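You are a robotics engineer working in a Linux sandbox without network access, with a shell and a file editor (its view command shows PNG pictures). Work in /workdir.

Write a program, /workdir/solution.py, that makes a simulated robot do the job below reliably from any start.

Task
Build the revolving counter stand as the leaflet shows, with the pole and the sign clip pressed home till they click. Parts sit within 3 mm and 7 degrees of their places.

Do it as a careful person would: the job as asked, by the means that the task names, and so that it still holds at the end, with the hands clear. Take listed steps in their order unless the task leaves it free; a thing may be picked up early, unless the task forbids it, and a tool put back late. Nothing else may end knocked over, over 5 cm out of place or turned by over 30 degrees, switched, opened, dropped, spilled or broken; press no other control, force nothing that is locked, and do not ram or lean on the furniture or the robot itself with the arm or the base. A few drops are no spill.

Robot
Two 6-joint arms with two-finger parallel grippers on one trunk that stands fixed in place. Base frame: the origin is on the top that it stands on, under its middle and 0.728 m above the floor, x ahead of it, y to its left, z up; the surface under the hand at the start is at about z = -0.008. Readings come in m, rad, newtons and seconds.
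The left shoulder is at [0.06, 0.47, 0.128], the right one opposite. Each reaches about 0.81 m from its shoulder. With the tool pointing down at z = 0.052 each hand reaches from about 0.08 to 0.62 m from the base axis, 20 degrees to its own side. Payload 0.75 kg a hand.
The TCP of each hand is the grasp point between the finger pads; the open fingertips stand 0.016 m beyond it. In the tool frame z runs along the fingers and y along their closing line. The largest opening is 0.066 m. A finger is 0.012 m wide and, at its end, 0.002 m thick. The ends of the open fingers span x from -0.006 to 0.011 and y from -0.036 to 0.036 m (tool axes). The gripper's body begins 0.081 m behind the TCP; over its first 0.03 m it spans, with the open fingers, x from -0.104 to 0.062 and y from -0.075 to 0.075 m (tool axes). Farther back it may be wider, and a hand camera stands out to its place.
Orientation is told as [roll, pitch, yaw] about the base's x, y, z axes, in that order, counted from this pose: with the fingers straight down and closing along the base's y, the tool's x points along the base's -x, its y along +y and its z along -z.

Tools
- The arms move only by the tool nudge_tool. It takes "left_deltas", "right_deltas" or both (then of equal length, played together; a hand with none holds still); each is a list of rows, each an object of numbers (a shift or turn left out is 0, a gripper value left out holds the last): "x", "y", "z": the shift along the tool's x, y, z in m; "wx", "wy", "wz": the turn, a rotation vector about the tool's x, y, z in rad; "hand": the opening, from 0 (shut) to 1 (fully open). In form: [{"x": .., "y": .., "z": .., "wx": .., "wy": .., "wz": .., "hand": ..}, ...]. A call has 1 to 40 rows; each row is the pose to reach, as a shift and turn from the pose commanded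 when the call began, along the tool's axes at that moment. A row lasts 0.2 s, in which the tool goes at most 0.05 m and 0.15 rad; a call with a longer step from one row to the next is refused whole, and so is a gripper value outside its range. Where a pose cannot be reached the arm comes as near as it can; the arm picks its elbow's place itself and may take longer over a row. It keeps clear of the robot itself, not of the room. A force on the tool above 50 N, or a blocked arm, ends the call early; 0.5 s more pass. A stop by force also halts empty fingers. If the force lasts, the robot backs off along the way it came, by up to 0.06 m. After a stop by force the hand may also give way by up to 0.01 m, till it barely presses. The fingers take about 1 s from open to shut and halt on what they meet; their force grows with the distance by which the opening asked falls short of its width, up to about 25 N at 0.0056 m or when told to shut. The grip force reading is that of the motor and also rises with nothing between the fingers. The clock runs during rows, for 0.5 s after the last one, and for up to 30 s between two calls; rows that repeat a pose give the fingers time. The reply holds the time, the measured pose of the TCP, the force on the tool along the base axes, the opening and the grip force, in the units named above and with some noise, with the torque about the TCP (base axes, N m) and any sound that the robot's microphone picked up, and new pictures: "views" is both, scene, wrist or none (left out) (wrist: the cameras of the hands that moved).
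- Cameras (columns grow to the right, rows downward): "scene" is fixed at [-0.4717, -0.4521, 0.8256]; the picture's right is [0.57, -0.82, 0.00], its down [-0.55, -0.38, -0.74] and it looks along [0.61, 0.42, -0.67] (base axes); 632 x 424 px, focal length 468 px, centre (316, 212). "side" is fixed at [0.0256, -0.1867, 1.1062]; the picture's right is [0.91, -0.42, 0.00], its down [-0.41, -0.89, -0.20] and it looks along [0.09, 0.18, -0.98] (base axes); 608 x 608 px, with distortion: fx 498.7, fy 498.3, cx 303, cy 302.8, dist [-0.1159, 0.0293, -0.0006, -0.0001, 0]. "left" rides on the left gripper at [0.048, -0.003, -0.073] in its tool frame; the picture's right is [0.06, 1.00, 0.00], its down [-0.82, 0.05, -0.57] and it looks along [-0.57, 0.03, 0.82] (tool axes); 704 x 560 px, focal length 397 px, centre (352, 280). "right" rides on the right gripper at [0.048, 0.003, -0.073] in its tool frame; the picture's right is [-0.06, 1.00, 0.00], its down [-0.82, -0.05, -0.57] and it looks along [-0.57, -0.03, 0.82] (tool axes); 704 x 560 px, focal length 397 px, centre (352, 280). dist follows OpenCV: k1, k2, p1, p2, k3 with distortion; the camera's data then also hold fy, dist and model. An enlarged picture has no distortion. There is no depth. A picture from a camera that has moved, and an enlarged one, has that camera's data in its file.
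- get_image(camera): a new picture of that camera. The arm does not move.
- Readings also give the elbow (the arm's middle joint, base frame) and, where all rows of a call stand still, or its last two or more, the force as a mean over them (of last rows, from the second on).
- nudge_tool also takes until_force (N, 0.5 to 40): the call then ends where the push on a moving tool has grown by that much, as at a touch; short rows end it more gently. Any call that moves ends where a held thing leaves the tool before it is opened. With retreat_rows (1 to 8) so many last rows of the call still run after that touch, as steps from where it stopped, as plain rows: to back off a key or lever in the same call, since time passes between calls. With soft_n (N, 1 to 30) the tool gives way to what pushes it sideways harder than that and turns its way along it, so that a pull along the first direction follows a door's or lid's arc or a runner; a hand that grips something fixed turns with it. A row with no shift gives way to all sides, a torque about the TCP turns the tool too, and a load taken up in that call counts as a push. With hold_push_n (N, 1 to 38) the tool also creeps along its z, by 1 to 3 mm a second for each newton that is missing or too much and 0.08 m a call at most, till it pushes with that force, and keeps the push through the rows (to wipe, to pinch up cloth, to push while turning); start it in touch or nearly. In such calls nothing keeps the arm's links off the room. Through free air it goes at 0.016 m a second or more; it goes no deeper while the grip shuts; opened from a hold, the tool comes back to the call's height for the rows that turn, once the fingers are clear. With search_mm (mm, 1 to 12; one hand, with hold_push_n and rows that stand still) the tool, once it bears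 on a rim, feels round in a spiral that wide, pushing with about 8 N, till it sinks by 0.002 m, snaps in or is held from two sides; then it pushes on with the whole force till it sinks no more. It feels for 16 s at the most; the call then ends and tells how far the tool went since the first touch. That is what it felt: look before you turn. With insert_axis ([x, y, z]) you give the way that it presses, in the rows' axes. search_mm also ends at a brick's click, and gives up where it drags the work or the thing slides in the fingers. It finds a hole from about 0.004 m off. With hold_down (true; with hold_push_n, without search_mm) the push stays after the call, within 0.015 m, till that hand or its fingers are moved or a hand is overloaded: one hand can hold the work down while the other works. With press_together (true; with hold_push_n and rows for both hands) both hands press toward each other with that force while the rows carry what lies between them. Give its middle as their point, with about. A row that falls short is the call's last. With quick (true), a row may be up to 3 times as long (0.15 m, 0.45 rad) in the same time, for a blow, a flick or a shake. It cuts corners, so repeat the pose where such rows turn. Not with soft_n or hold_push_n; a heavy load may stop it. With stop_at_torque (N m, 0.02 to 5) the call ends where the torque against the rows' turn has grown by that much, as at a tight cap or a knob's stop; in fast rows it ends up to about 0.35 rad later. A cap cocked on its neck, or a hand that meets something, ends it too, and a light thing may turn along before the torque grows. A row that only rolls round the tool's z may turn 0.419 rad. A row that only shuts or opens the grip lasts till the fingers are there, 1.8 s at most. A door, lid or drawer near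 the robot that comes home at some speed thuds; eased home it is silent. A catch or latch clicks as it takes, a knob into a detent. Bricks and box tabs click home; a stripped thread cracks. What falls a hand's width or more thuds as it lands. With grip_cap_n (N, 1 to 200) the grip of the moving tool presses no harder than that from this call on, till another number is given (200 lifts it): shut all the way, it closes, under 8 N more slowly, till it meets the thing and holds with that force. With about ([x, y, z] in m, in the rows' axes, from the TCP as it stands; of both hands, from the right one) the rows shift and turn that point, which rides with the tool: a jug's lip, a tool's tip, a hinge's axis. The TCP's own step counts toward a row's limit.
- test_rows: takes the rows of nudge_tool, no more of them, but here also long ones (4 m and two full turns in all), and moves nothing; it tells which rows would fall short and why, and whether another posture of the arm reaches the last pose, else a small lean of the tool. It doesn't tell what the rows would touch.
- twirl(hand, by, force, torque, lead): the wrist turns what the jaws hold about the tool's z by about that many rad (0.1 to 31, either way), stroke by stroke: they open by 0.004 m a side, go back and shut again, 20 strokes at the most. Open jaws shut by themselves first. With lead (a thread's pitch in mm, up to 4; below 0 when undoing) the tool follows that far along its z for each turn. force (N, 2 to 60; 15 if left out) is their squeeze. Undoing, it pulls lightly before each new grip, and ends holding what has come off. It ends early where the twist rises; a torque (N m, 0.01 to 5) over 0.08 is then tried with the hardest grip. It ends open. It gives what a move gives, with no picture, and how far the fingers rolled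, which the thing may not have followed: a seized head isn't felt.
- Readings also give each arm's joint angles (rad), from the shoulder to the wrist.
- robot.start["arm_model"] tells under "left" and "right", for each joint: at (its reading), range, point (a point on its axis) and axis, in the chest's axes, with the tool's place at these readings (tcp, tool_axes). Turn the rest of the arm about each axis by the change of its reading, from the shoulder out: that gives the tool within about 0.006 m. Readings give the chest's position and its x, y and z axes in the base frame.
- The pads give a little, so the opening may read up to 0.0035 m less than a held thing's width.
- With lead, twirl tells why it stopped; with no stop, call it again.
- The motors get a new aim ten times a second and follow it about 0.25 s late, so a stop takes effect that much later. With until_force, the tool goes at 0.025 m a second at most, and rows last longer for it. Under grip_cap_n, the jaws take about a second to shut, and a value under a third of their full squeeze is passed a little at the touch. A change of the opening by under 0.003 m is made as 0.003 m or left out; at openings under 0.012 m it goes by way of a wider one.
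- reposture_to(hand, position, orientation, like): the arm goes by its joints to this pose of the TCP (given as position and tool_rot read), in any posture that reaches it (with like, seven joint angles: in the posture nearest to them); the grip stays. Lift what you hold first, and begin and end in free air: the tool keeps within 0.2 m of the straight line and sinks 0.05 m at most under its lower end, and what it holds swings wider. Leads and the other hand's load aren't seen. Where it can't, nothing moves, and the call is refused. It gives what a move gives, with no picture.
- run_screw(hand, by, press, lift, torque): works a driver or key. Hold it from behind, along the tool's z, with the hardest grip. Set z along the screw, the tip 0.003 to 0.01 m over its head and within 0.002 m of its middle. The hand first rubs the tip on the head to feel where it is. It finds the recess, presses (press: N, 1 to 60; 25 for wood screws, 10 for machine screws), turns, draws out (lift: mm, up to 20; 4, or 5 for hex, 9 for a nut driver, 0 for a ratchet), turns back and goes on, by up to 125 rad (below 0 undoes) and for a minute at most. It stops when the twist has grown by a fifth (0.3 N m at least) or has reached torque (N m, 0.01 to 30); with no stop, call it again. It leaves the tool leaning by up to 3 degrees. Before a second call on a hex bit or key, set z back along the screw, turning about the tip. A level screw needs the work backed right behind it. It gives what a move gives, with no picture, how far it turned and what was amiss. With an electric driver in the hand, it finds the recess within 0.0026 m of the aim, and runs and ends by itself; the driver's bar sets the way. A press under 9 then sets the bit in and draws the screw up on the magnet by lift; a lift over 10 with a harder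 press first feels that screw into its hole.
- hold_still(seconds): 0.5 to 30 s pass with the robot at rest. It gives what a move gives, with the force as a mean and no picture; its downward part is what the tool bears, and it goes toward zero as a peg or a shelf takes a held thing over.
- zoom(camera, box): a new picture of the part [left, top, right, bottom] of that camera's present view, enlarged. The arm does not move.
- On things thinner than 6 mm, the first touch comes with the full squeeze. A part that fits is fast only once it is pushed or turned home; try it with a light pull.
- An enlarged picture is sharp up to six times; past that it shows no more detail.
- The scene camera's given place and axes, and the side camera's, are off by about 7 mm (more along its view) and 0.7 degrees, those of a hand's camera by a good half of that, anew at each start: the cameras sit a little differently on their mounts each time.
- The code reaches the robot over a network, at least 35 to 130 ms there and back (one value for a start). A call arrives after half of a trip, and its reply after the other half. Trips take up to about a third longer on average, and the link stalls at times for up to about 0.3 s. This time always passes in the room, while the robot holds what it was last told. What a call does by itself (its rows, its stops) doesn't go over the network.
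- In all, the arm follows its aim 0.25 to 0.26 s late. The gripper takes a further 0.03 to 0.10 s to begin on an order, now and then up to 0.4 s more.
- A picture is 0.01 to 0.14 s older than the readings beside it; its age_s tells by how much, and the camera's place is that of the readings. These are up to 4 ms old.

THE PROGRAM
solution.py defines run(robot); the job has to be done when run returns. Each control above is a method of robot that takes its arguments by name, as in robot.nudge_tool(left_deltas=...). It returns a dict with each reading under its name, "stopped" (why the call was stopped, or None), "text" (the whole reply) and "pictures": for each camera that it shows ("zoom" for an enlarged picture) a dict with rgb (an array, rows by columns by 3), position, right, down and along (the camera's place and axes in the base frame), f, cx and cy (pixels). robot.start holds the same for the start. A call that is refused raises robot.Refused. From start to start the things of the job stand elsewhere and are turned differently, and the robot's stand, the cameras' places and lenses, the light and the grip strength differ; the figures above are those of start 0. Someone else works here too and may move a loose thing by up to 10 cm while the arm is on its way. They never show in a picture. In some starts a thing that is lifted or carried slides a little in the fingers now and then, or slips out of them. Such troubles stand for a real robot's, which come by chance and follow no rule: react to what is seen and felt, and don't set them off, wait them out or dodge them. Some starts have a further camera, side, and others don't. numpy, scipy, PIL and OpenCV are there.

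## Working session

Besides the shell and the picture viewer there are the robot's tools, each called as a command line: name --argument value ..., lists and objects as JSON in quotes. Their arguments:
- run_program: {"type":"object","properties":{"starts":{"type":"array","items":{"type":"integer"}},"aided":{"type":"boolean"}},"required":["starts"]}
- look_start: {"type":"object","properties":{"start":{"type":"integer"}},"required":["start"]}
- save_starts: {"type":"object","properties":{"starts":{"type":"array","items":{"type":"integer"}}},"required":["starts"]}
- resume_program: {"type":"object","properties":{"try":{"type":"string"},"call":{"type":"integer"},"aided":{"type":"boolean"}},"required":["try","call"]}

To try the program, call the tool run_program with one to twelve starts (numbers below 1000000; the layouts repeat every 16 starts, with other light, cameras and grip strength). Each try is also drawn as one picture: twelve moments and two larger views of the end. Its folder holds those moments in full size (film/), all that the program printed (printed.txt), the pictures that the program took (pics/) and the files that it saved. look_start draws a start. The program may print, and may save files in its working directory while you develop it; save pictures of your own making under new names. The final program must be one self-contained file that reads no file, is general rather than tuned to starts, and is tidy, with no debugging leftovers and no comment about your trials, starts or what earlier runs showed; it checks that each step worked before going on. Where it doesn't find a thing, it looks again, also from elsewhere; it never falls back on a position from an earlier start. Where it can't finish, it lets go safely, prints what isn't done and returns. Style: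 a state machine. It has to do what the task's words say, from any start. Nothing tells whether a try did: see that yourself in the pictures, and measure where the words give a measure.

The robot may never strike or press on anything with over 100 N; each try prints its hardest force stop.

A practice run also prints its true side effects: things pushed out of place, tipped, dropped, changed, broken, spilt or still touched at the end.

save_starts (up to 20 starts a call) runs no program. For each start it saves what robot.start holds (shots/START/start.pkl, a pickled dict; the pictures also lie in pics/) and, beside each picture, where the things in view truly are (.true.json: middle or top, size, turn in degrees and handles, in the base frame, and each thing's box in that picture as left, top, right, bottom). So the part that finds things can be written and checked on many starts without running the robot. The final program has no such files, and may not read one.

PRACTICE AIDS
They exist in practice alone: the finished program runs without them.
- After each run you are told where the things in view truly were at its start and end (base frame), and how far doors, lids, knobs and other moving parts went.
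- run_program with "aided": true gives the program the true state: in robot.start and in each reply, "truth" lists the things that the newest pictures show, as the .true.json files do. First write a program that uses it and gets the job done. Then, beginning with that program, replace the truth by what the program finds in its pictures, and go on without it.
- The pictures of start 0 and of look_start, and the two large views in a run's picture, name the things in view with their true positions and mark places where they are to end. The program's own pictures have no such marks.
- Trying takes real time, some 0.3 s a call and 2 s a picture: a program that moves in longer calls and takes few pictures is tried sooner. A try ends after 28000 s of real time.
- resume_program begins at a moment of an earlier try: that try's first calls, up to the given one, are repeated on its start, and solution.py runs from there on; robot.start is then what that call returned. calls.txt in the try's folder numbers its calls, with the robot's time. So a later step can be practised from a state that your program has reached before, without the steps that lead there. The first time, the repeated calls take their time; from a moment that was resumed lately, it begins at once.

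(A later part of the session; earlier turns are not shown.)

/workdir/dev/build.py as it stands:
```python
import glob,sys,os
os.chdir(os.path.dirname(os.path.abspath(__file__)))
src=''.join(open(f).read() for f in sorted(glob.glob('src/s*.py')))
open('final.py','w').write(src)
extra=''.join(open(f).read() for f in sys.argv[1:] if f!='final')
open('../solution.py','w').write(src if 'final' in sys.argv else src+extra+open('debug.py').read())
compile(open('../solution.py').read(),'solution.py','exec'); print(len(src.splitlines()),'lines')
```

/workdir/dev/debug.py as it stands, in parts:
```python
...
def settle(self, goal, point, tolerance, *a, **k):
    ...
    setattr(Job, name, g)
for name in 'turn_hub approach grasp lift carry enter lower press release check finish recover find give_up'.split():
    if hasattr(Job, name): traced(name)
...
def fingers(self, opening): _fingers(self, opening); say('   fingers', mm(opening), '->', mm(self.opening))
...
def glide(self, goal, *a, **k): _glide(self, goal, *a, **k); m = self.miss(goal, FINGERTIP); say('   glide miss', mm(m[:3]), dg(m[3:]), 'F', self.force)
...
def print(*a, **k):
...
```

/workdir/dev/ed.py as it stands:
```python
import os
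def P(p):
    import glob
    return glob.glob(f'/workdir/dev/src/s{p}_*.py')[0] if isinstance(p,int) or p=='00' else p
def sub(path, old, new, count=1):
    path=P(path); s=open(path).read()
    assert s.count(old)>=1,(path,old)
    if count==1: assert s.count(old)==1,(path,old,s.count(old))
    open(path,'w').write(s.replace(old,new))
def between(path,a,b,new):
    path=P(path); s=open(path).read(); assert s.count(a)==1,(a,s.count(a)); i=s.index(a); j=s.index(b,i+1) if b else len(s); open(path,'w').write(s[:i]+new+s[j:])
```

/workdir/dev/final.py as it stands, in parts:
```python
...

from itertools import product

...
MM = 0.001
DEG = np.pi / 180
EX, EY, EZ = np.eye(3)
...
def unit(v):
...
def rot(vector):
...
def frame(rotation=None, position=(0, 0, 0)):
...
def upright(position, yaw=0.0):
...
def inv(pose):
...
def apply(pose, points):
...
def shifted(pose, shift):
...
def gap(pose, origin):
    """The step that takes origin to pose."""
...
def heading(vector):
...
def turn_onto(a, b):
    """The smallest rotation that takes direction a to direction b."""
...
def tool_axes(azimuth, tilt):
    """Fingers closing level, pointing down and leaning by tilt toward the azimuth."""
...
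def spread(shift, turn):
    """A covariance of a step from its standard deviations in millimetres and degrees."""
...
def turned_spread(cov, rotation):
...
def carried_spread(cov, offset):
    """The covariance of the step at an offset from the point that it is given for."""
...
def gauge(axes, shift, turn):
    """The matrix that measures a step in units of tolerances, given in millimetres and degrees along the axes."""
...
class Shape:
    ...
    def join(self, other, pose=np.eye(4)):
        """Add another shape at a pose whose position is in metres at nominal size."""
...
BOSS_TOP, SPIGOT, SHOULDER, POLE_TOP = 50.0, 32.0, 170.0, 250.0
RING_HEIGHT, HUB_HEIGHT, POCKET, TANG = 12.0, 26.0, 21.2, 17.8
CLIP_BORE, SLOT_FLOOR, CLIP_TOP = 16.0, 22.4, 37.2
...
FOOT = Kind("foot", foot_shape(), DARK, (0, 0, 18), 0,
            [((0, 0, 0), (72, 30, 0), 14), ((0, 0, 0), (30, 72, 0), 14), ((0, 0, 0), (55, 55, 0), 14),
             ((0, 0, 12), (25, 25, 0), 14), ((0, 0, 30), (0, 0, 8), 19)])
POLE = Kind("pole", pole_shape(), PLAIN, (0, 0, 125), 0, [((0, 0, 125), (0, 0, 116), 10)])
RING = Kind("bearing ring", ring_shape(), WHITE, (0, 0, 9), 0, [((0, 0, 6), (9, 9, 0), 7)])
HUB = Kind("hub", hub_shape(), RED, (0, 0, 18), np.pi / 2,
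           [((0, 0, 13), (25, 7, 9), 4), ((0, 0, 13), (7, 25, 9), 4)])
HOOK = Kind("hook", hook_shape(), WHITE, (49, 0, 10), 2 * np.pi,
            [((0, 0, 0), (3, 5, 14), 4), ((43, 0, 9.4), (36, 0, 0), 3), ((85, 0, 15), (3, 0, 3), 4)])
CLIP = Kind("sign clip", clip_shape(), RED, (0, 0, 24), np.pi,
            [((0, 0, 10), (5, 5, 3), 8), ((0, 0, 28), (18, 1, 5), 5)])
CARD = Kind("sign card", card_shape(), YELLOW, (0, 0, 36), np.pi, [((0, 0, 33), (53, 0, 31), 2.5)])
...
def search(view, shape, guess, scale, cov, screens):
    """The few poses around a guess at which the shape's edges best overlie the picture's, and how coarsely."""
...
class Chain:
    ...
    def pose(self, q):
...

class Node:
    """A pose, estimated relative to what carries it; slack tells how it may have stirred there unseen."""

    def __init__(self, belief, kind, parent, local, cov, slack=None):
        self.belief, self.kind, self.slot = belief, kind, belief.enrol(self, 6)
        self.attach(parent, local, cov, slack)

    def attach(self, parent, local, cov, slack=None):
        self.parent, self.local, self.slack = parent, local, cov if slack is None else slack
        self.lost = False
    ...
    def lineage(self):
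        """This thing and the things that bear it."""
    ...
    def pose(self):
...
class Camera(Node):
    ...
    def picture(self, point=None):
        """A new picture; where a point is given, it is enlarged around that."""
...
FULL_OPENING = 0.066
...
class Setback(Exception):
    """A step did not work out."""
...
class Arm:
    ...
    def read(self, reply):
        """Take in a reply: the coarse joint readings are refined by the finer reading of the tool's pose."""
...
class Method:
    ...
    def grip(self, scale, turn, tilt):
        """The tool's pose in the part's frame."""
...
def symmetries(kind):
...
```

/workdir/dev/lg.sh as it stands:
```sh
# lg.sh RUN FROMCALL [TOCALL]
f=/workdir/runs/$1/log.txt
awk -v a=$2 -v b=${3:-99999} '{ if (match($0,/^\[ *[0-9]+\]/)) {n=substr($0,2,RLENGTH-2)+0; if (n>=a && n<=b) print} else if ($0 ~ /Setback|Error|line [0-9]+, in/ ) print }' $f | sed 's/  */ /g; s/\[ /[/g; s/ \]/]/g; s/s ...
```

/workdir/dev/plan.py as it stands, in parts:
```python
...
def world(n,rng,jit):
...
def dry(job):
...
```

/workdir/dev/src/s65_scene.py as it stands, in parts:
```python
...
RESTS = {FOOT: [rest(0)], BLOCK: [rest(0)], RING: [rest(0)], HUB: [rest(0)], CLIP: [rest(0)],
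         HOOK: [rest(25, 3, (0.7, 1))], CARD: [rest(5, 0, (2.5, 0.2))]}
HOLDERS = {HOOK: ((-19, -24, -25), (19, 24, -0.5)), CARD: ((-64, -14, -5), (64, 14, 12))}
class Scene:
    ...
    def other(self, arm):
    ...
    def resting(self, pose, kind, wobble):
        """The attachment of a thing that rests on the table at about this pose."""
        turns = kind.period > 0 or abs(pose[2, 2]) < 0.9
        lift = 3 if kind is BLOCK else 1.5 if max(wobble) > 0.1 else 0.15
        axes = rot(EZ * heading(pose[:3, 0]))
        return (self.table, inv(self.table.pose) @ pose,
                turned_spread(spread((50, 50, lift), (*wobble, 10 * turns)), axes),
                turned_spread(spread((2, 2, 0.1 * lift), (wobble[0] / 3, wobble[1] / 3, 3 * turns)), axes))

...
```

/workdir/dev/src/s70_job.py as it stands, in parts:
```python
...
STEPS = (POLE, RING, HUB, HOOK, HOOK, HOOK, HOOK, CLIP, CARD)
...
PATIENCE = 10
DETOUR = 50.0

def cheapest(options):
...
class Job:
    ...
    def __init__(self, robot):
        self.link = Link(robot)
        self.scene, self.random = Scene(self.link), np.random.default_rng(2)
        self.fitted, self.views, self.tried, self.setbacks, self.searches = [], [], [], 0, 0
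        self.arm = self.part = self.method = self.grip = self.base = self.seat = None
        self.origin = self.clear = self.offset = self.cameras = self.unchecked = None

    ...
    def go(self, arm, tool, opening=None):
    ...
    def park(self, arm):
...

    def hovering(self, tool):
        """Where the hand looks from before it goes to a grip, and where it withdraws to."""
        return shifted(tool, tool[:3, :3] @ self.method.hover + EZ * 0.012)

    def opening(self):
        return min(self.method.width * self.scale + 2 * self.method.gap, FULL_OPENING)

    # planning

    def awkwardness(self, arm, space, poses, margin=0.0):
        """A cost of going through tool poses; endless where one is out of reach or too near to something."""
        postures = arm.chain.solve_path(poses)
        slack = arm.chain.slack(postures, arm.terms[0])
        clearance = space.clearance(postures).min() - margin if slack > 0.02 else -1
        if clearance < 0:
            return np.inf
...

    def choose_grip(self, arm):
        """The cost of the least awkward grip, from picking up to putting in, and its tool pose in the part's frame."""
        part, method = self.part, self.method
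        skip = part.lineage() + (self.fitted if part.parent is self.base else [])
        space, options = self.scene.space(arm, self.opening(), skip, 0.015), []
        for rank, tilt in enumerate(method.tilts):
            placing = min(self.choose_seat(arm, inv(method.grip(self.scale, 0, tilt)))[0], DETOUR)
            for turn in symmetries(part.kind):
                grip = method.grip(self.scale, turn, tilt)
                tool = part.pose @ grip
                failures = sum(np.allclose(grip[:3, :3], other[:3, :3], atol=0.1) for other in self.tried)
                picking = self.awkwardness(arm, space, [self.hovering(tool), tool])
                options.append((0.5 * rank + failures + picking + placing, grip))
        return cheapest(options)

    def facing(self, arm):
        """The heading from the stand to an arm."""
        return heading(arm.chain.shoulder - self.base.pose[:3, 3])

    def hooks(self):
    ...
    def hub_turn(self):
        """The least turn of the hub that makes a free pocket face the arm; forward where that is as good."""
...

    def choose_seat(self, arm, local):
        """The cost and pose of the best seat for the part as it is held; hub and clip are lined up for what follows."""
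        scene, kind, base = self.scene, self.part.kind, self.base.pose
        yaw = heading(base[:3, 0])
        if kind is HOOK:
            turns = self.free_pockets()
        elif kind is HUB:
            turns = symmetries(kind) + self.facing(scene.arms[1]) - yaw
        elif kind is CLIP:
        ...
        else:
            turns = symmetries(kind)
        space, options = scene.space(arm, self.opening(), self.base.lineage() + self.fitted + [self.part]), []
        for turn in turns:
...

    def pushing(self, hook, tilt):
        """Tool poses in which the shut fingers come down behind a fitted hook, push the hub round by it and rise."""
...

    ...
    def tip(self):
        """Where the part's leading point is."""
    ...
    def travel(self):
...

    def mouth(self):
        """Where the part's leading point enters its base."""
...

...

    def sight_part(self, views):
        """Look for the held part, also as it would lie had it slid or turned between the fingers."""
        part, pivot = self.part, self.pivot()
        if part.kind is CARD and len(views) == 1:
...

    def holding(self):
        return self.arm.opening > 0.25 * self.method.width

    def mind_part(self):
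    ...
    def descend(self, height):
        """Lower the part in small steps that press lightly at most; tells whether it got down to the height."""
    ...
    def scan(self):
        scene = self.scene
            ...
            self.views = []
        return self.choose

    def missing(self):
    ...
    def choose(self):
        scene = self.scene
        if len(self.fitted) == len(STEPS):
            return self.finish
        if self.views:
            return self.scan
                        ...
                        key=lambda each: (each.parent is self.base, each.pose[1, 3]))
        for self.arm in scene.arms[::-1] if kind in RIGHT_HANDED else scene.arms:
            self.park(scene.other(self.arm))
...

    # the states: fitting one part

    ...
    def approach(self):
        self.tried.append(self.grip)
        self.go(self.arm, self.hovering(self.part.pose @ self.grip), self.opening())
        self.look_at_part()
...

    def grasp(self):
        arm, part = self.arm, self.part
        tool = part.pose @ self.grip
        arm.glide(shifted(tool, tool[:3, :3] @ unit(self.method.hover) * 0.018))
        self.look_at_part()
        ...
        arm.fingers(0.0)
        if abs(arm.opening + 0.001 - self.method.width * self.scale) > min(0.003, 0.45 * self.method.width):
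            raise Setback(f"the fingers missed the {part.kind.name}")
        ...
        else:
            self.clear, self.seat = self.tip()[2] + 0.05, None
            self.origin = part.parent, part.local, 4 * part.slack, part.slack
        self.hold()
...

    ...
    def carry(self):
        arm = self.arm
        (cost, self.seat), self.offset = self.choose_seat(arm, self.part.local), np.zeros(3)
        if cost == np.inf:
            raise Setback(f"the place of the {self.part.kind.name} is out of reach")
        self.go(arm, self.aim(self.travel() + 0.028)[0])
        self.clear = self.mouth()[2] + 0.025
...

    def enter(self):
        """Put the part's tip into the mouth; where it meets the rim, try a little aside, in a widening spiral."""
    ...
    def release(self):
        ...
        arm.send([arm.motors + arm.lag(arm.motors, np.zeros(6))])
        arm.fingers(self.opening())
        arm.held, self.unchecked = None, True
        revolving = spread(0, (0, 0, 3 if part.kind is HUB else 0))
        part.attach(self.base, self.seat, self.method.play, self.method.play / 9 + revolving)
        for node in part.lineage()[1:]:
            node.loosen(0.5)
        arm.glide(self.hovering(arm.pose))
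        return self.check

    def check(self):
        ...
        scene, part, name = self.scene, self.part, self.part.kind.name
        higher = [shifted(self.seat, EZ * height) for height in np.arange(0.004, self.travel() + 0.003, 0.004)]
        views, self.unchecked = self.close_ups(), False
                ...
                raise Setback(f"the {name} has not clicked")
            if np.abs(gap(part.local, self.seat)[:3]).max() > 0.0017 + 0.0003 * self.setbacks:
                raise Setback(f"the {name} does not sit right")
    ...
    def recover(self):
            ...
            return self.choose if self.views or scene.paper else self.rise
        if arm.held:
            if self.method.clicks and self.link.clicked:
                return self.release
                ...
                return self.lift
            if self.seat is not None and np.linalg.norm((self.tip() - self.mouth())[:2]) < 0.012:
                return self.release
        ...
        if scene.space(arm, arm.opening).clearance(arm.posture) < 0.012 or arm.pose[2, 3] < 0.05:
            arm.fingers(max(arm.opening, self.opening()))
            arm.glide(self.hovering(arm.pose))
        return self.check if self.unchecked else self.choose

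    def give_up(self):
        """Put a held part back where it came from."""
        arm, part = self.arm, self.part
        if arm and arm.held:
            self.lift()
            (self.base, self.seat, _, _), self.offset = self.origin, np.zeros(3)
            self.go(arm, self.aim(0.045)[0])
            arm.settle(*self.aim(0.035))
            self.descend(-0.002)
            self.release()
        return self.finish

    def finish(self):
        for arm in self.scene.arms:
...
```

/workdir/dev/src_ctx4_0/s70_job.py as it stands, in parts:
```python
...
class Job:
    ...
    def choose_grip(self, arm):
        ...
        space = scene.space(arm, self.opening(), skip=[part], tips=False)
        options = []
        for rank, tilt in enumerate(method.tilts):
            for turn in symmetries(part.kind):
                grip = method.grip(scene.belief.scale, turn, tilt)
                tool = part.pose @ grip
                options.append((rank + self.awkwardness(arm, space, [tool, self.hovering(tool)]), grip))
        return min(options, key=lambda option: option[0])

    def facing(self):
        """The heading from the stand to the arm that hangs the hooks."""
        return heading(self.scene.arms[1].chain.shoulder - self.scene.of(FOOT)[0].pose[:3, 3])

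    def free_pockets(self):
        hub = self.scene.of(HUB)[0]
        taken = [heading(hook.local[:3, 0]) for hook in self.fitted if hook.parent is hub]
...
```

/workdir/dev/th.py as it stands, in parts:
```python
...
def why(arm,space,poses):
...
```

```bash
cd /workdir/dev; cat > t3.py <<'E'
import pickle,sys,numpy as np
for run in sys.argv[1:]:
    start,log,_=pickle.load(open(f'/workdir/runs/{run}/rec.pkl','rb')); last=None; out=[]
    for i,(n,k,r) in enumerate(log):
        T=r.get('truth') or []; hub=[e for e in T if e['name']=='hook hub']
        if not hub or hub[0]['centre'][2]<0.15: continue
        h=hub[0]; H=[e for e in T if e['name']=='display hook' and abs(e['centre'][2]-h['centre'][2]-0.013)<0.005]
        if not H: continue
        s=' '.join('%d:%+.0f/%.0f'%(round(((e['yaw']+110)%360)/90)%4,(e['yaw']-h['yaw']+45)%90-45,(e['centre'][2]-h['centre'][2])*1e3) for e in sorted(H,key=lambda e:(e['yaw']+155)%360))
        if s!=last: out.append('[%d %ds] %s'%(i+1,r['time'],s))
        last=s
    print(run,' | '.join(out))
print(h)
E
python3 t3.py 024_start52 024_start50; bash lg.sh 024_start45 322 336
```

```text
024_start52 [174 232s] 0:+2/17 | [175 233s] 0:+2/15 | [178 235s] 0:+2/14 | [186 247s] 1:+3/12 | [187 249s] 1:+2/14 | [209 275s] 1:+1/12 | [210 276s] 1:+1/14 | [211 277s] 1:+0/14 | [212 277s] 0:+1/15 1:+1/14 | [215 280s] 0:+1/12 1:+1/11 | [223 293s] 1:+4/13 2:+0/11 | [224 294s] 1:+3/13 2:+0/11 | [246 321s] 1:+2/13 2:+0/11 | [247 322s] 1:+1/12 2:+0/11 | [248 323s] 1:+1/14 2:+0/13 | [249 323s] 0:+0/17 1:+1/14 2:+0/13 | [252 326s] 0:+0/13 1:+1/14 2:+0/13 | [260 339s] 1:+4/15 2:+1/14 3:+0/13 | [280 365s] 1:+4/15 2:+1/13 3:+0/13 | [281 365s] 1:+3/15 2:+0/13 3:+0/13 | [284 368s] 0:-1/15 1:+2/15 2:+0/13 3:+0/13 | [287 370s] 0:+0/13 1:+2/15 2:+0/13 3:+0/13
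024_start50 [170 218s] 0:+0/16 | [171 219s] 0:+1/15 | [174 221s] 0:+0/13 | [182 234s] 1:+4/15 | [183 235s] 1:+3/15 | [206 261s] 1:+3/14 | [207 262s] 1:+2/14 | [208 263s] 1:+0/13 | [209 264s] 0:-1/15 1:+1/13 | [212 266s] 0:-1/13 1:+1/13 | [220 278s] 1:+3/15 2:+0/13 | [246 308s] 0:+0/16 1:+3/15 2:+0/13 | [249 310s] 0:+0/13 1:+3/15 2:+0/13 | [257 323s] 1:+3/15 2:+0/13 3:+0/13 | [258 325s] 1:+4/15 2:+0/13 3:+0/13 | [281 352s] 1:+3/15 2:+0/13 3:+0/13 | [282 353s] 0:+1/15 1:+3/14 2:+0/13 3:+0/13 | [284 354s] 0:+1/15 1:+3/15 2:+0/14 3:+0/13 | [285 355s] 0:+1/14 1:+3/14 2:+0/13 3:+0/13
{'name': 'hook hub', 'centre': [0.179, 0.067, 0.213], 'size': [0.059, 0.059, 0.027], 'yaw': 69.0, 'tilt': 0, 'foot_top_z': [0.199, 0.226]}
[322] v105 r sign clip 0.90 n 131 sur 0.6 moved [-0. 0. 0.1] [-0. -0. -0.] off [-1.5 1.8 1.6]
[322] == press sign clip
[323] nudge 8 to [0.7 1. -0.6] [-0.4 0.1 0.2] h -0.1 F [1. 12. 21.]
[324] nudge 14 to [0.9 1.5 -1.5] [0. 0. 0.1] h -0.6 F [-3. -7. 10.]
[325] nudge 20 to [0.8 1.4 -2.] [-0.1 -0.1 -0.1] h -0.6 F [2. 15. 39.]
[326] nudge 26 to [0.9 1.5 -1.9] [-0.1 -0. -0.2] h -0.8 F [0. 2. 29.]
[327] nudge 32 to [1. 1.8 -1.8] [-0. -0.1 -0.3] h -0.9 F [4. 18. 44.]
[328] HEARD snap
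[328] STOPPED stopped in row 1 (right hand): the held thing left the tool; the commanded pose is now the measured one
[328] PRINT While pressing, the right arm was stopped in row 1 (right hand): the held thing left the tool; the commanded pose is now the measured one
[328] == release sign clip
[330] fingers 28.1 -> 28.0
[331] glide miss [-1.1 -0. -9.5] [-1.4 0.3 0.2] F [1.4 1.2 -8.1]
[331] == check sign clip
[333] v106 r hub 0.87 n 95 sur 1.8 moved [-0.5 0.1 0.7] [-0.2 0. -0.3] off [-0.5 2.2 2.]
[333] v107 l hub 0.95 n 94 sur 1.5 moved [0.2 -0. -0.1] [-0.2 -0. -0.3] off [-1. 1.6 2.]
[333] v106 r sign clip 0.87 n 183 sur 0.9 moved [0.1 -0.1 0.1] [-0.5 -0.5 -0.6] off [-0.9 2.2 1.2]
[333] v107 l sign clip 0.90 n 185 sur 1.4 moved [-0.1 -0.1 0.] [-0.6 0.4 -0.7] off [-1. 2.2 1.3]
[334] == approach sign card
```

```bash
cd /workdir/dev; cat > sl.py <<'E'
"""sl.py RUN: big in-hand moves, entry attempts per part, pushes"""
import sys,glob,re,numpy as np
for d in sorted(sum((glob.glob(f'/workdir/runs/{a}*') for a in sys.argv[1:]),[])):
    st=None; out=[]; n=0; push=0
    for l in open(d+'/log.txt'):
        m=re.match(r'\[ *(\d+)\] == (\w+) (.*)',l)
        if m:
            if st=='enter' and n>1: out.append('%s x%d@%s'%(part,n,m[1]))
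            if st=='press': out.append('P%d'%push)
            st,part,n=m[2],(m[3].split() or [''])[-1],0; continue
        if 'settle' in l: n+=1
        m=re.search(r'nudge (\d+) to',l)
        if m: push=int(m[1])
        m=re.match(r'\[ *(\d+)\].* [lr] (.*?) +share.*moved \[(.*?)\] \[(.*?)\]',l)
        if m and st in('lift','carry','enter','lower') and m[2].split()[-1]==part:
            t,r=np.array(m[3].split(),float),np.array(m[4].split(),float)
            if (np.linalg.norm(t)>5 and part!='pole') or abs(t[2])>5 or np.linalg.norm(r)>5: out.append('SLIDE %s %s@%s %s %d'%(part,st,m[1],t.round().astype(int),np.linalg.norm(r)))
    print(d.split('/')[-1],'; '.join(out))
E
python3 sl.py 023 024
```

```text
023_start1 
023_start3 P20; P20; card x2@399
023_start36 P20; P14; SLIDE card carry@347 [8 0 4] 2; SLIDE card carry@347 [ 3 -2  4] 0; card x2@367
023_start37 P20
023_start44 SLIDE clip carry@313 [-15   0  12] 1
023_start45 P14
023_start46 SLIDE pole lift@34 [ 0 -1 33] 0; P26; SLIDE hub lift@120 [12  1  7] 26; P20; SLIDE card carry@348 [6 0 1] 3; SLIDE card carry@348 [-1 -4  4] 2
023_start47 P8
024_start45 SLIDE clip lift@304 [-16  -1  12] 1; P32
024_start48 P20
024_start49 P20; P20
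024_start50 P14; P20
024_start51 SLIDE card lift@339 [-4  0  3] 0; SLIDE card carry@344 [7 0 2] 0; SLIDE card carry@344 [-1 -7  7] 0
024_start52 P8; P20
024_start53 SLIDE card carry@337 [ 0 -4  4] 4
024_start54 P20
024_start55 
024_start56 SLIDE pole lift@34 [ 0 -2 20] 0; P14; SLIDE hook carry@190 [0 0 0] 6
024_start58 hook x2@289; SLIDE clip lift@307 [-8  0  5] 1
024_start59 P26; SLIDE card carry@335 [11 -1  2] 6; SLIDE card carry@335 [ 0 -6  4] 0
```

```bash
cd /workdir/dev; for s in 024_start45:300 024_start58:303 024_start56:30 023_start46:30; do bash lg.sh ${s%:*} ${s#*:} $((${s#*:}+4)) | grep -v "share\|== "|cut -c1-110; done; cat > t2.py <<'E'
import sys; sys.argv=sys.argv[:1]
from plan import *
exec(open('th.py').read().split('print=_print')[1])
job=world(9,np.random.default_rng(9),0)
for out in dry(job):
    if len(job.fitted)==7: break
job.choose(); print(job.part.pose[:3,3],np.degrees(heading(job.part.pose[:3,0])), job.base.pose[:3,3])
for arm in job.scene.arms:
  space=job.scene.space(arm, job.opening(), job.part.lineage(), 0.015)
  for t in (-40,-24,24,32,40,48,55):
    print(arm.side,t,'seat %.1f'%job.choose_seat(arm, inv(job.method.grip(job.scale,0,t*DEG)))[0],[why(arm,space,[job.hovering(tool),tool])[0] for turn in symmetries(CLIP) for tool in [job.part.pose@job.method.grip(job.scale,turn,t*DEG)]])
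E
python3 t2.py
```

```text
[300] v098 r sign clip 0.84 n 181 sur 1.0 moved [0.2 0.1 0.4] [-0.1 0. -0.] off [-0.6 2.2 0.]
[301] glide miss [0.3 -0.4 0.2] [0. 0.1 -0.2] F [-4.7 -9. 4.3]
[301] settle 0 from [0.3 -0.4 0.2] to [0.3 -0.4 0.2] [0. 0.1 -0.2]
[302] fingers 0.0 -> 9.2
[303] glide miss [-2.4 0.2 1.1] [0.3 0.3 0.3] F [0.4 0.4 -9.4]
[304] v099 r sign clip 0.91 n 132 sur 2.2 moved [-15.6 -0.6 11.9] [1.3 0.3 1.2] off [0.1 1.5 0.7]
[304] TRIAL sign clip 33 of 34 [0.42 0.49 0.91] max 0.92
[303] glide miss [-2.3 -1.6 -2.2] [-0.2 0.3 0.2] F [-3.7 -8.9 5.2]
[304] settle 1 from [-2.3 -1.6 -2.2] to [1.2 -0.7 0.8] [0.2 -0.5 -0.4]
[305] fingers 0.0 -> 9.6
[306] glide miss [-0.8 0.6 -0.1] [0.3 -0.2 0.3] F [1.4 0.7 -10.2]
[307] v099 r sign clip 0.83 n 154 sur 3.3 moved [-8.1 0.1 4.9] [0.3 -0. 1.1] off [-1.1 3.8 0.2]
[307] TRIAL sign clip 2 of 3 [0.54 0.83 0.83] max 0.83
[30] v014 l pole's block 0.92 n 129 sur 0.5 moved [0.1 -0. 0.1] [-0.1 -0. 0.1] off [-8.5 -1.6 -2.4]
[30] v014 l pole 0.90 n 145 sur 0.7 moved [-0.2 0.2 0.7] [0. 0.1 0.] off [-7.6 -2.7 -2.8]
[31] glide miss [-0.7 -0.2 -0.7] [-0.1 0.2 0.1] F [-6. 9.1 -6.5]
[31] settle 0 from [-0.7 -0.2 -0.7] to [-0.7 -0.2 -0.7] [-0.1 0.2 0.1]
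[32] fingers 0.0 -> 13.9
[33] glide miss [-0. -0.4 1.3] [-0.1 -0.1 0.] F [0. -0.8 -11.3]
[34] v015 l pole 0.86 n 171 sur 1.4 moved [0. -1.5 19.8] [0.4 -0.4 -0.] off [-7.4 -2.9 -2.1]
[34] TRIAL pole 5 of 6 [0.61 0.57 0.54] max 0.86
[30] v014 l pole's block 0.96 n 152 sur 1.1 moved [0.6 0.2 0.4] [0. 0.1 -0.2] off [0.7 0. -1.2]
[30] v014 l pole 0.71 n 182 sur 0.3 moved [0.1 0.1 -0.3] [0. -0. -0.] off [1.4 -0.6 -0.1]
[31] glide miss [-0.4 0.4 -0.] [0. -0.2 -0.2] F [-7.5 7.4 -4.6]
[31] settle 0 from [-0.4 0.4 -0.] to [-0.4 0.4 -0.] [0. -0.2 -0.2]
[32] fingers 0.0 -> 12.9
[33] glide miss [-0.4 -1.3 2.3] [-0.3 -0.4 -0.2] F [1. -1.4 -9.6]
[34] v015 l pole 0.86 n 168 sur 2.8 moved [0.2 -0.8 33.1] [0.2 -0.4 -0.] off [0.5 -0.6 0.7]
[34] TRIAL pole 6 of 7 [0.37 0.38 0.39] max 0.87
[ 0.26 -0.1  -0.  ] -83.0 [0.2  0.07 0.02]
left -40 seat 2.6 ['slack -0.07 clear -33 obs 24 ball -3', 'slack 0.23 clear -32 obs 31 ball -2']
left -24 seat inf ['slack -0.03 clear -41 obs 24 ball -3', 'slack 0.25 clear -35 obs 30 ball -2']
left 24 seat inf ['slack 0.53 clear -37 obs 30 ball -2', 'slack -0.03 clear -40 obs 24 ball -3']
left 32 seat inf ['slack 0.46 clear -41 obs 26 ball -1', 'slack -0.03 clear -39 obs 26 ball -3']
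left 40 seat inf ['slack 0.25 clear -33 obs 31 ball -2', 'slack -0.08 clear -34 obs 26 ball -3']
left 48 seat 1.6 ['slack 0.10 clear -40 obs 31 ball -1', 'slack -0.18 clear -30 obs 40 ball -3']
left 55 seat 1.2 ['slack 0.12 clear -22 obs 31 ball -1', 'slack -0.27 clear -29 obs 40 ball -3']
right -40 seat inf ['slack 0.41 clear -26 obs 39 ball 3', 'slack 0.11 clear -30 obs 26 ball 0']
right -24 seat inf ['slack 0.49 clear -2 obs 39 ball 3', 'slack 0.47 clear 3 obs 34 ball 0']
right 24 seat inf ['slack 0.39 clear 10 obs 34 ball 0', 'slack 0.50 clear 5 obs 39 ball 5']
right 32 seat inf ['slack 0.30 clear -24 obs 34 ball 0', 'slack 0.43 clear -6 obs 39 ball 5']
right 40 seat 1.1 ['slack 0.12 clear -31 obs 34 ball 0', 'slack 0.42 clear -10 obs 39 ball 5']
right 48 seat 0.6 ['slack -0.08 clear -24 obs 26 ball -1', 'slack 0.48 clear -14 obs 39 ball 6']
right 55 seat 0.6 ['slack -0.20 clear -25 obs 24 ball -1', 'slack 0.58 clear -19 obs 39 ball 6']
```

```bash
cd /workdir/dev; cp -r src src_ctx6_1; cat > src/s68_grips.py <<'E'


# ---------------------------------------------------------------- how each part is held and where it goes

FINGERTIP = np.array([3.4, 0, 16]) * MM

Grip = namedtuple("Grip", "pose pivot width opening cost")
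Hold = namedtuple("Hold", "point bite width gap azimuth tilts cost roll", defaults=(0, 0))
Hold.__doc__ = """A family of grips; lengths in millimetres at nominal size, angles in degrees.

point, bite: the point of the part that is gripped, and how far the fingertips reach past it
width, gap: the width that is gripped, and the room that the open fingers leave on each side
azimuth, tilts, roll: the fingers' lean in the part's frame, best tilt first, and its turn about the part's x
"""


class Method:
    """How a part is handled; lengths in millimetres at nominal size, angles in degrees.

    holds: the ways to grip it
    hover: where the hand first looks at the part from, as a shift in the tool's axes
    base, seat: the kind that takes the part, and the part's place on it
    tip, travel: the point that goes in first, and its way from the mouth to the seat
    shift, turn: how exactly the part has to be lined up over the mouth, in its own axes
    probe: the steps in which the mouth is felt for
    play: how far the part may lie from its seat once it is let go, as a shift and a turn
    """

    def __init__(self, holds, base, seat, travel, shift, turn, probe, play, hover=(0, 0, -45), tip=(0, 0, 0),
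                 clicks=False):
        self.hover, self.seat, self.tip, self.probe = np.array([hover, seat, tip, (*probe, 0)]) * MM
        self.holds, self.base, self.travel, self.clicks = holds, base, travel * MM, clicks
        self.shift, self.turn, self.play = np.array(shift), np.array(turn), spread(*play)

    def grips(self, scale):
        """Each grip, up to the part's symmetry, with the tool's pose in the part's frame."""
        for hold in self.holds:
            pivot, width = FINGERTIP - EZ * hold.bite * MM, hold.width * MM * scale
            for rank, tilt in enumerate(hold.tilts):
                axes = rot(EX * hold.roll * DEG) @ tool_axes(hold.azimuth * DEG, tilt * DEG)
                yield Grip(frame(axes, np.array(hold.point) * MM * scale - axes @ pivot), pivot, width,
                           min(width + 2 * hold.gap * MM, FULL_OPENING), hold.cost + 0.5 * rank)


METHODS = {
    POLE: Method([Hold((0, 0, SHOULDER + 11), bite=6, width=14, gap=20, azimuth=0, tilts=(3, 10, 18, 26))],
                 base=FOOT, seat=(0, 0, BOSS_TOP - SPIGOT), travel=SPIGOT, hover=(45, 0, -35), clicks=True,
                 shift=(0.7, 0.7, 2), turn=(0.8, 0.8, 10), probe=(1.8, 1.8), play=((0.3, 0.3, 0.7), (0.3, 0.3, 0))),
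    RING: Method([Hold((0, 0, 8), bite=4.5, width=32, gap=9, azimuth=0, tilts=(22, 12, 32, 2, 40, -10, -22))],
                 base=POLE, seat=(0, 0, SHOULDER), travel=POLE_TOP - SHOULDER,
                 shift=(0.8, 0.8, 2), turn=(1, 1, 10), probe=(1.5, 1.5), play=((0.3, 0.3, 1), (0.7, 0.7, 0))),
    HUB: Method([Hold((-21.5, 0, 16), bite=6, width=20.8, gap=8, azimuth=0, tilts=(22, 14, 30, 6, 38, -4, -14, -24))],
                base=POLE, seat=(0, 0, SHOULDER + RING_HEIGHT), travel=POLE_TOP - SHOULDER - RING_HEIGHT,
                hover=(0, 0, -50),
                shift=(0.8, 0.8, 2), turn=(0.7, 0.7, 5), probe=(1.5, 1.5), play=((0.3, 0.3, 1), (0.7, 0.7, 3))),
    HOOK: Method([Hold((0.5, 0, 10), bite=5, width=18, gap=7, azimuth=180, tilts=(32, 40, 48, 24, 55))],
                 base=HUB, seat=(POCKET, 0, HUB_HEIGHT), travel=TANG, tip=(0, 0, -TANG),
                 shift=(0.5, 0.5, 1.2), turn=(1, 1, 1.2), probe=(0.8, 0.8), play=((0.3, 0.3, 1), (1.5, 1.5, 1))),
    CLIP: Method([Hold((0, 0, 31), bite=5, width=11, gap=9, azimuth=0, tilts=(40, 48, 32, 55, 24, 60, 12, 0, -15)),
                  Hold((0, 0, 29), bite=5, width=44, gap=9, azimuth=90, tilts=(25, 40, 10, 52, -10), cost=8)],
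                 base=POLE, seat=(0, 0, POLE_TOP - CLIP_BORE), travel=CLIP_BORE, clicks=True,
                 shift=(0.8, 0.8, 2), turn=(0.8, 0.8, 2), probe=(1.6, 1.6), play=((0.3, 0.3, 1), (0.7, 0.7, 2))),
    CARD: Method([Hold((-40, 0, 35), bite=8, width=2.5, gap=12, azimuth=0, tilts=(55, 48, 62, 40, 30))],
                 base=CLIP, seat=(0, 0, SLOT_FLOOR), travel=CLIP_TOP - SLOT_FLOOR,
                 shift=(0.6, 0.35, 1.2), turn=(1, 1, 0.6), probe=(0, 0.7), play=((2, 0.3, 1), (2, 0.7, 0.7))),
}
RIGHT_HANDED = (HOOK, CLIP, CARD)


def symmetries(kind):
    period = kind.period or 15 * DEG
    return np.arange(0, 2 * np.pi - 0.01, period)
E
cat > e10.py <<'E'
from ed import *
sub('00',"from itertools import product","from collections import namedtuple\nfrom itertools import product")
sub(50,'''class Node:
''','''Berth = namedtuple("Berth", "parent local cov slack")


class Node:
''')
sub(65,'''        """The attachment of a thing that rests on the table at about this pose."""''','''        """The berth of a thing that rests on the table at about this pose."""''')
sub(65,'''        return (self.table, inv(self.table.pose) @ pose,
                turned_spread(spread((50, 50, lift), (*wobble, 10 * turns)), axes),
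                turned_spread(''','''        return Berth(self.table, inv(self.table.pose) @ pose,
                     turned_spread(spread((50, 50, lift), (*wobble, 10 * turns)), axes),
                     turned_spread(''')
sub(65,"attachment","berth",0)
sub(65,"        if arm.held:\n            balls","        if arm.held and arm.held not in skip:\n            balls")
sub(70,"DETOUR = 50.0","DETOUR = 9.0")
sub(70,"self.arm = self.part = self.method = self.grip = self.base = self.seat = None","self.arm = self.part = self.method = self.grip = self.base = self.berth = None")
between(70,'''    def opening(self)''','''    # planning''','')
between(70,'''    def choose_grip(self''','''    def facing(self''','''    def grips(self, arm):
        """All grips on the part, cheapest first, with what it costs to put it in so or else to set it down between."""
        options = []
        for grip in self.method.grips(self.scale):
            placing = min(self.choose_seat(arm, inv(grip.pose), grip.opening)[0], DETOUR)
            for turn in symmetries(self.part.kind):
                pose = upright((0, 0, 0), turn) @ grip.pose
                failures = sum(np.allclose(pose[:3, :3], other.pose[:3, :3], atol=0.1) for other in self.tried)
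                options.append((grip.cost + failures + placing, grip._replace(pose=pose)))
        return sorted(options, key=lambda option: option[0])

    def choose_grip(self, arm, grips, pose):
        """The cost and the least awkward of the grips on the part at a pose."""
        skip, best = self.part.lineage() + (self.fitted if self.part.parent is self.base else []), (np.inf, None)
        for cost, grip in grips:
            if cost < best[0]:
                tool, space = pose @ grip.pose, self.scene.space(arm, grip.opening, skip, 0.015)
                cost += self.awkwardness(arm, space, [self.hovering(tool), tool], -0.0015 * self.setbacks)
                best = cheapest([best, (cost, grip)])
        return best

    def choose_spot(self):
        """The cost and the berth of a free spot on the table from which the held part can be gripped anew."""
        scene, arm, part = self.scene, self.arm, self.part
        space, spots = scene.space(arm, self.grip.opening, sink=0.025), []
        for _, (lie, wobble) in product(range(500), RESTS[part.kind][part.kind in HOLDERS:]):
            x, y, yaw = self.random.uniform([0.02, -0.3, -np.pi], [0.34, 0.3, np.pi])
            pose = scene.table.pose @ upright((x, y, 0), yaw) @ frame(lie[:3, :3], lie[:3, 3] * self.scale)
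            tool = pose @ inv(part.local)
            cost = self.awkwardness(arm, space, [shifted(tool, EZ * 0.04), tool, self.hovering(tool)], 0.01)
            if cost < np.inf:
                spots.append((cost, pose, wobble))
        grips = [(each, self.grips(each)) for each in scene.arms]
        return cheapest([(cost + min(self.choose_grip(*choice, pose)[0] for choice in grips),
                          scene.resting(pose, part.kind, wobble)) for cost, pose, wobble in spots[:60]] + [(np.inf, None)])

''')
sub(70,'''    def choose_seat(self, arm, local):
        """The cost and pose of the best seat for the part as it is held; hub and clip are lined up for what follows."""''','''    def choose_seat(self, arm, local, opening):
        """The cost and berth of the best seat for the part, held so; hub and clip are lined up for what follows."""''')
between(70,'''        space, options = scene.space(arm, self.opening(), self.base.lineage()''','''    def pushing(self''','''        space, options = scene.space(arm, opening, self.base.lineage() + self.fitted + [self.part]), []
        slack = self.method.play / 9 + spread(0, (0, 0, 3 if kind is HUB else 0))
        for turn in turns:
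            seat = upright((0, 0, 0), turn) @ upright(self.method.seat * self.scale)
            tool = base @ seat @ inv(local)
            path = [shifted(tool, EZ * (self.travel() + 0.03)), tool, self.hovering(tool)]
            options.append((self.awkwardness(arm, space, path), Berth(self.base, seat, self.method.play, slack)))
        return cheapest(options)

''')
between(70,'''    def mouth(self)''','''    def sight_part(self''','''    def place(self):
        """The pose in which the part is to be let go."""
        return self.berth.parent.pose @ self.berth.local

    def mouth(self):
        """Where the part's leading point enters its base."""
        return apply(self.place(), self.method.tip * self.scale + EZ * self.travel())

    def height(self):
        """How high the part's leading point stands over its place."""
        return (self.tip() - apply(self.place(), self.method.tip * self.scale)) @ self.berth.parent.pose[:3, 2]

    def aim(self, height):
        """The tool pose that holds the part so high over its place, the part's tip on the tool, and the tolerances."""
        place = shifted(self.place(), self.berth.parent.pose[:3, 2] * height)
        return (place @ upright(self.offset) @ inv(self.part.local),
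                apply(self.part.local, self.method.tip * self.scale),
                gauge(place[:3, :3], self.method.shift, self.method.turn))

    def hold(self):
        """Take the part to ride with the tool, squared and centred by the fingers."""
        arm, part, pivot = self.arm, self.part, self.grip.pivot
        local = inv(arm.pose) @ part.pose
        normal = local[:3, :3] @ self.grip.pose[:3, 1]
        if part.kind.period == 0:
            normal = unit(EY - local[:3, 2] * local[1, 2])
        local = frame(turn_onto(normal, EY), pivot) @ shifted(local, -pivot)
        local[1, 3] -= apply(local @ self.grip.pose, pivot)[1]
        lever, free = local[:3, 3] - pivot, np.diag([1, 0, 1, 0, 1, 0])
        doubt = free @ carried_spread(self.scene.belief.doubt(part, arm), -lever) @ free
        part.attach(arm, local, carried_spread(doubt + spread((0.7, 0.2, 0.7), (0.4, 0.6, 0.5)), lever),
                    carried_spread(spread((1, 0.1, 1), (0.3, 2, 0.3)), lever))
        arm.held = part

''')
sub(70,"part, pivot = self.part, self.pivot()","part, pivot = self.part, self.grip.pivot")
sub(70,"0.25 * self.method.width","0.25 * self.grip.width")
between(70,'''        for self.arm in scene.arms[::-1] if kind''','''    # the states: fitting one part''','''        options = []
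        for arm in scene.arms[::-1] if kind in RIGHT_HANDED else scene.arms:
            if not options or options[0][0] > DETOUR:
                self.park(scene.other(arm))
                options.append((*self.choose_grip(arm, self.grips(arm), self.part.pose), arm))
        cost, grip, arm = cheapest(options)
        if cost == np.inf:
            raise Setback(f"the {kind.name} is out of reach")
        self.arm, self.grip = arm, grip
        self.park(scene.other(arm))
        askew = self.hooks() and kind is HOOK and abs(self.hub_turn()) > (10 if cost > DETOUR else 30) * DEG
        return self.turn_hub if askew and self.part.parent is not self.base else self.approach

''')
sub(70,"self.part.pose @ self.grip), self.opening())","self.part.pose @ self.grip.pose), self.grip.opening)")
sub(70,"tool = part.pose @ self.grip\n","tool = part.pose @ self.grip.pose\n",0)
sub(70,"abs(arm.opening + 0.001 - self.method.width * self.scale) > min(0.003, 0.45 * self.method.width)","abs(arm.opening + 0.001 - self.grip.width) > min(0.003, 0.45 * self.grip.width)")
sub(70,'''            self.clear, self.seat = self.tip()[2] + 0.05, None
            self.origin = part.parent, part.local, 4 * part.slack, part.slack''','''            self.clear, self.berth = self.tip()[2] + 0.05, None
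            self.origin = Berth(part.parent, part.local, 4 * part.slack, part.slack)''')
between(70,'''        (cost, self.seat), self.offset''','''        self.go(arm, self.aim(self.travel() + 0.028)''','''        cost, berth = self.choose_seat(arm, self.part.local, self.grip.opening)
        if cost > DETOUR and self.part.kind in (RING, HUB, CLIP):
            return self.change_grip
        if cost == np.inf:
            raise Setback(f"the place of the {self.part.kind.name} is out of reach")
        self.berth, self.offset = berth, np.zeros(3)
''')
sub(70,'''    def enter(self):''','''    def change_grip(self):
        cost, self.berth = self.choose_spot()
        if cost == np.inf:
            raise Setback(f"there is no room to set the {self.part.kind.name} down")
        return self.set_down

    def set_down(self):
        self.offset, self.clear = np.zeros(3), self.place()[2, 3] + 0.05
        self.go(self.arm, self.aim(0.04)[0])
        self.mind_part()
        self.arm.settle(*self.aim(0.035))
        self.descend(-0.012)
        return self.release

    def enter(self):''')
between(70,'''        arm.fingers(self.opening())
        arm.held, self.unchecked''','''        for node in part.lineage()[1:]''','''        arm.fingers(self.grip.opening)
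        part.attach(*self.berth)
        arm.held, self.unchecked = None, part.parent is self.base
''')
sub(70,'''        arm.glide(self.hovering(arm.pose))
        return self.check
''','''        arm.glide(self.hovering(arm.pose))
        return self.choose
''')
sub(70,'''        if len(self.fitted) == len(STEPS):
            return self.finish
''','''        if self.unchecked:
            return self.check
        if len(self.fitted) == len(STEPS) or self.setbacks >= PATIENCE:
            return self.finish
''')
sub(70,"        return self.check if self.unchecked else self.choose\n","        return self.choose\n")
sub(70,"higher = [shifted(self.seat, EZ * height)","seat = self.berth.local\n        higher = [shifted(seat, EZ * height)")
sub(70,"gap(part.local, self.seat)","gap(part.local, seat)")
sub(70,"if self.seat is not None and np","if self.berth and np")
sub(70,"max(arm.opening, self.opening())","max(arm.opening, self.grip.opening)")
between(70,'''    def give_up(self)''','''    def finish(self)''','''    def give_up(self):
        """Put a held part back where it came from."""
        self.setbacks = max(self.setbacks, PATIENCE)
        if self.arm and self.arm.held:
            self.arm.glide(shifted(self.arm.pose, EZ * max(self.clear - self.tip()[2], 0)))
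            self.berth = self.origin
            return self.set_down
        return self.finish

''')
sub(70,'''        self.go(self.arm, self.aim(0.04)[0])
        self.mind_part()
''','''        self.go(self.arm, self.aim(0.04)[0])
        self.sight_part([(self.arm.camera, self.arm.camera.picture())])
''')
E
python3 e10.py; sed -i "s/'turn_hub approach/'change_grip set_down turn_hub approach/" debug.py; python3 build.py; grep -n "self.seat\|opening()" src/s70_job.py
```

```text
2062 lines
```

```bash
cd /workdir/dev && ls && wc -l src/*.py && ls ../runs | tail -30
```

```text
__pycache__
a1.py
a2.py
a3.py
a4.py
a5.py
a6.py
base0.py
build.py
c1.py
c2.py
cal2_tail.py
cal_left.pkl
debug.py
dims.py
e1.py
e10.py
e2.py
e3.py
e4.py
e5.py
e7.py
e8.py
e9.py
ed.py
f1.py
f2.py
f3.py
f4.py
f5.py
final.py
g1.py
g2.py
g3.py
h1.py
h2.py
h3.py
hook_tail.py
k1.py
kin.py
lg.sh
m.png
m2.png
mont.py
plan.py
rall.sh
replay.py
rp
scan.py
sheet.py
sheet_scene.png
sheet_side.png
sing_tail.py
sl.py
sm.py
src
src_ctx4_0
src_ctx5_0
src_ctx6_0
src_ctx6_1
t1.py
t2.py
t3.py
th.py
   109 src/s00_head.py
   128 src/s10_shape.py
   152 src/s20_parts.py
   202 src/s30_vision.py
    85 src/s40_chain.py
   136 src/s50_belief.py
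   223 src/s55_arm.py
    81 src/s60_plan.py
   321 src/s65_scene.py
    72 src/s68_grips.py
   553 src/s70_job.py
  2062 total
020_start2
020_start3
020_start6
020_start7
020_start8
021_start1
022_start1
022_start10
022_start3
022_start8
023_start1
023_start3
023_start36
023_start37
023_start44
023_start45
023_start46
023_start47
024_start45
024_start48
024_start49
024_start50
024_start51
024_start52
024_start53
024_start54
024_start55
024_start56
024_start58
024_start59
```

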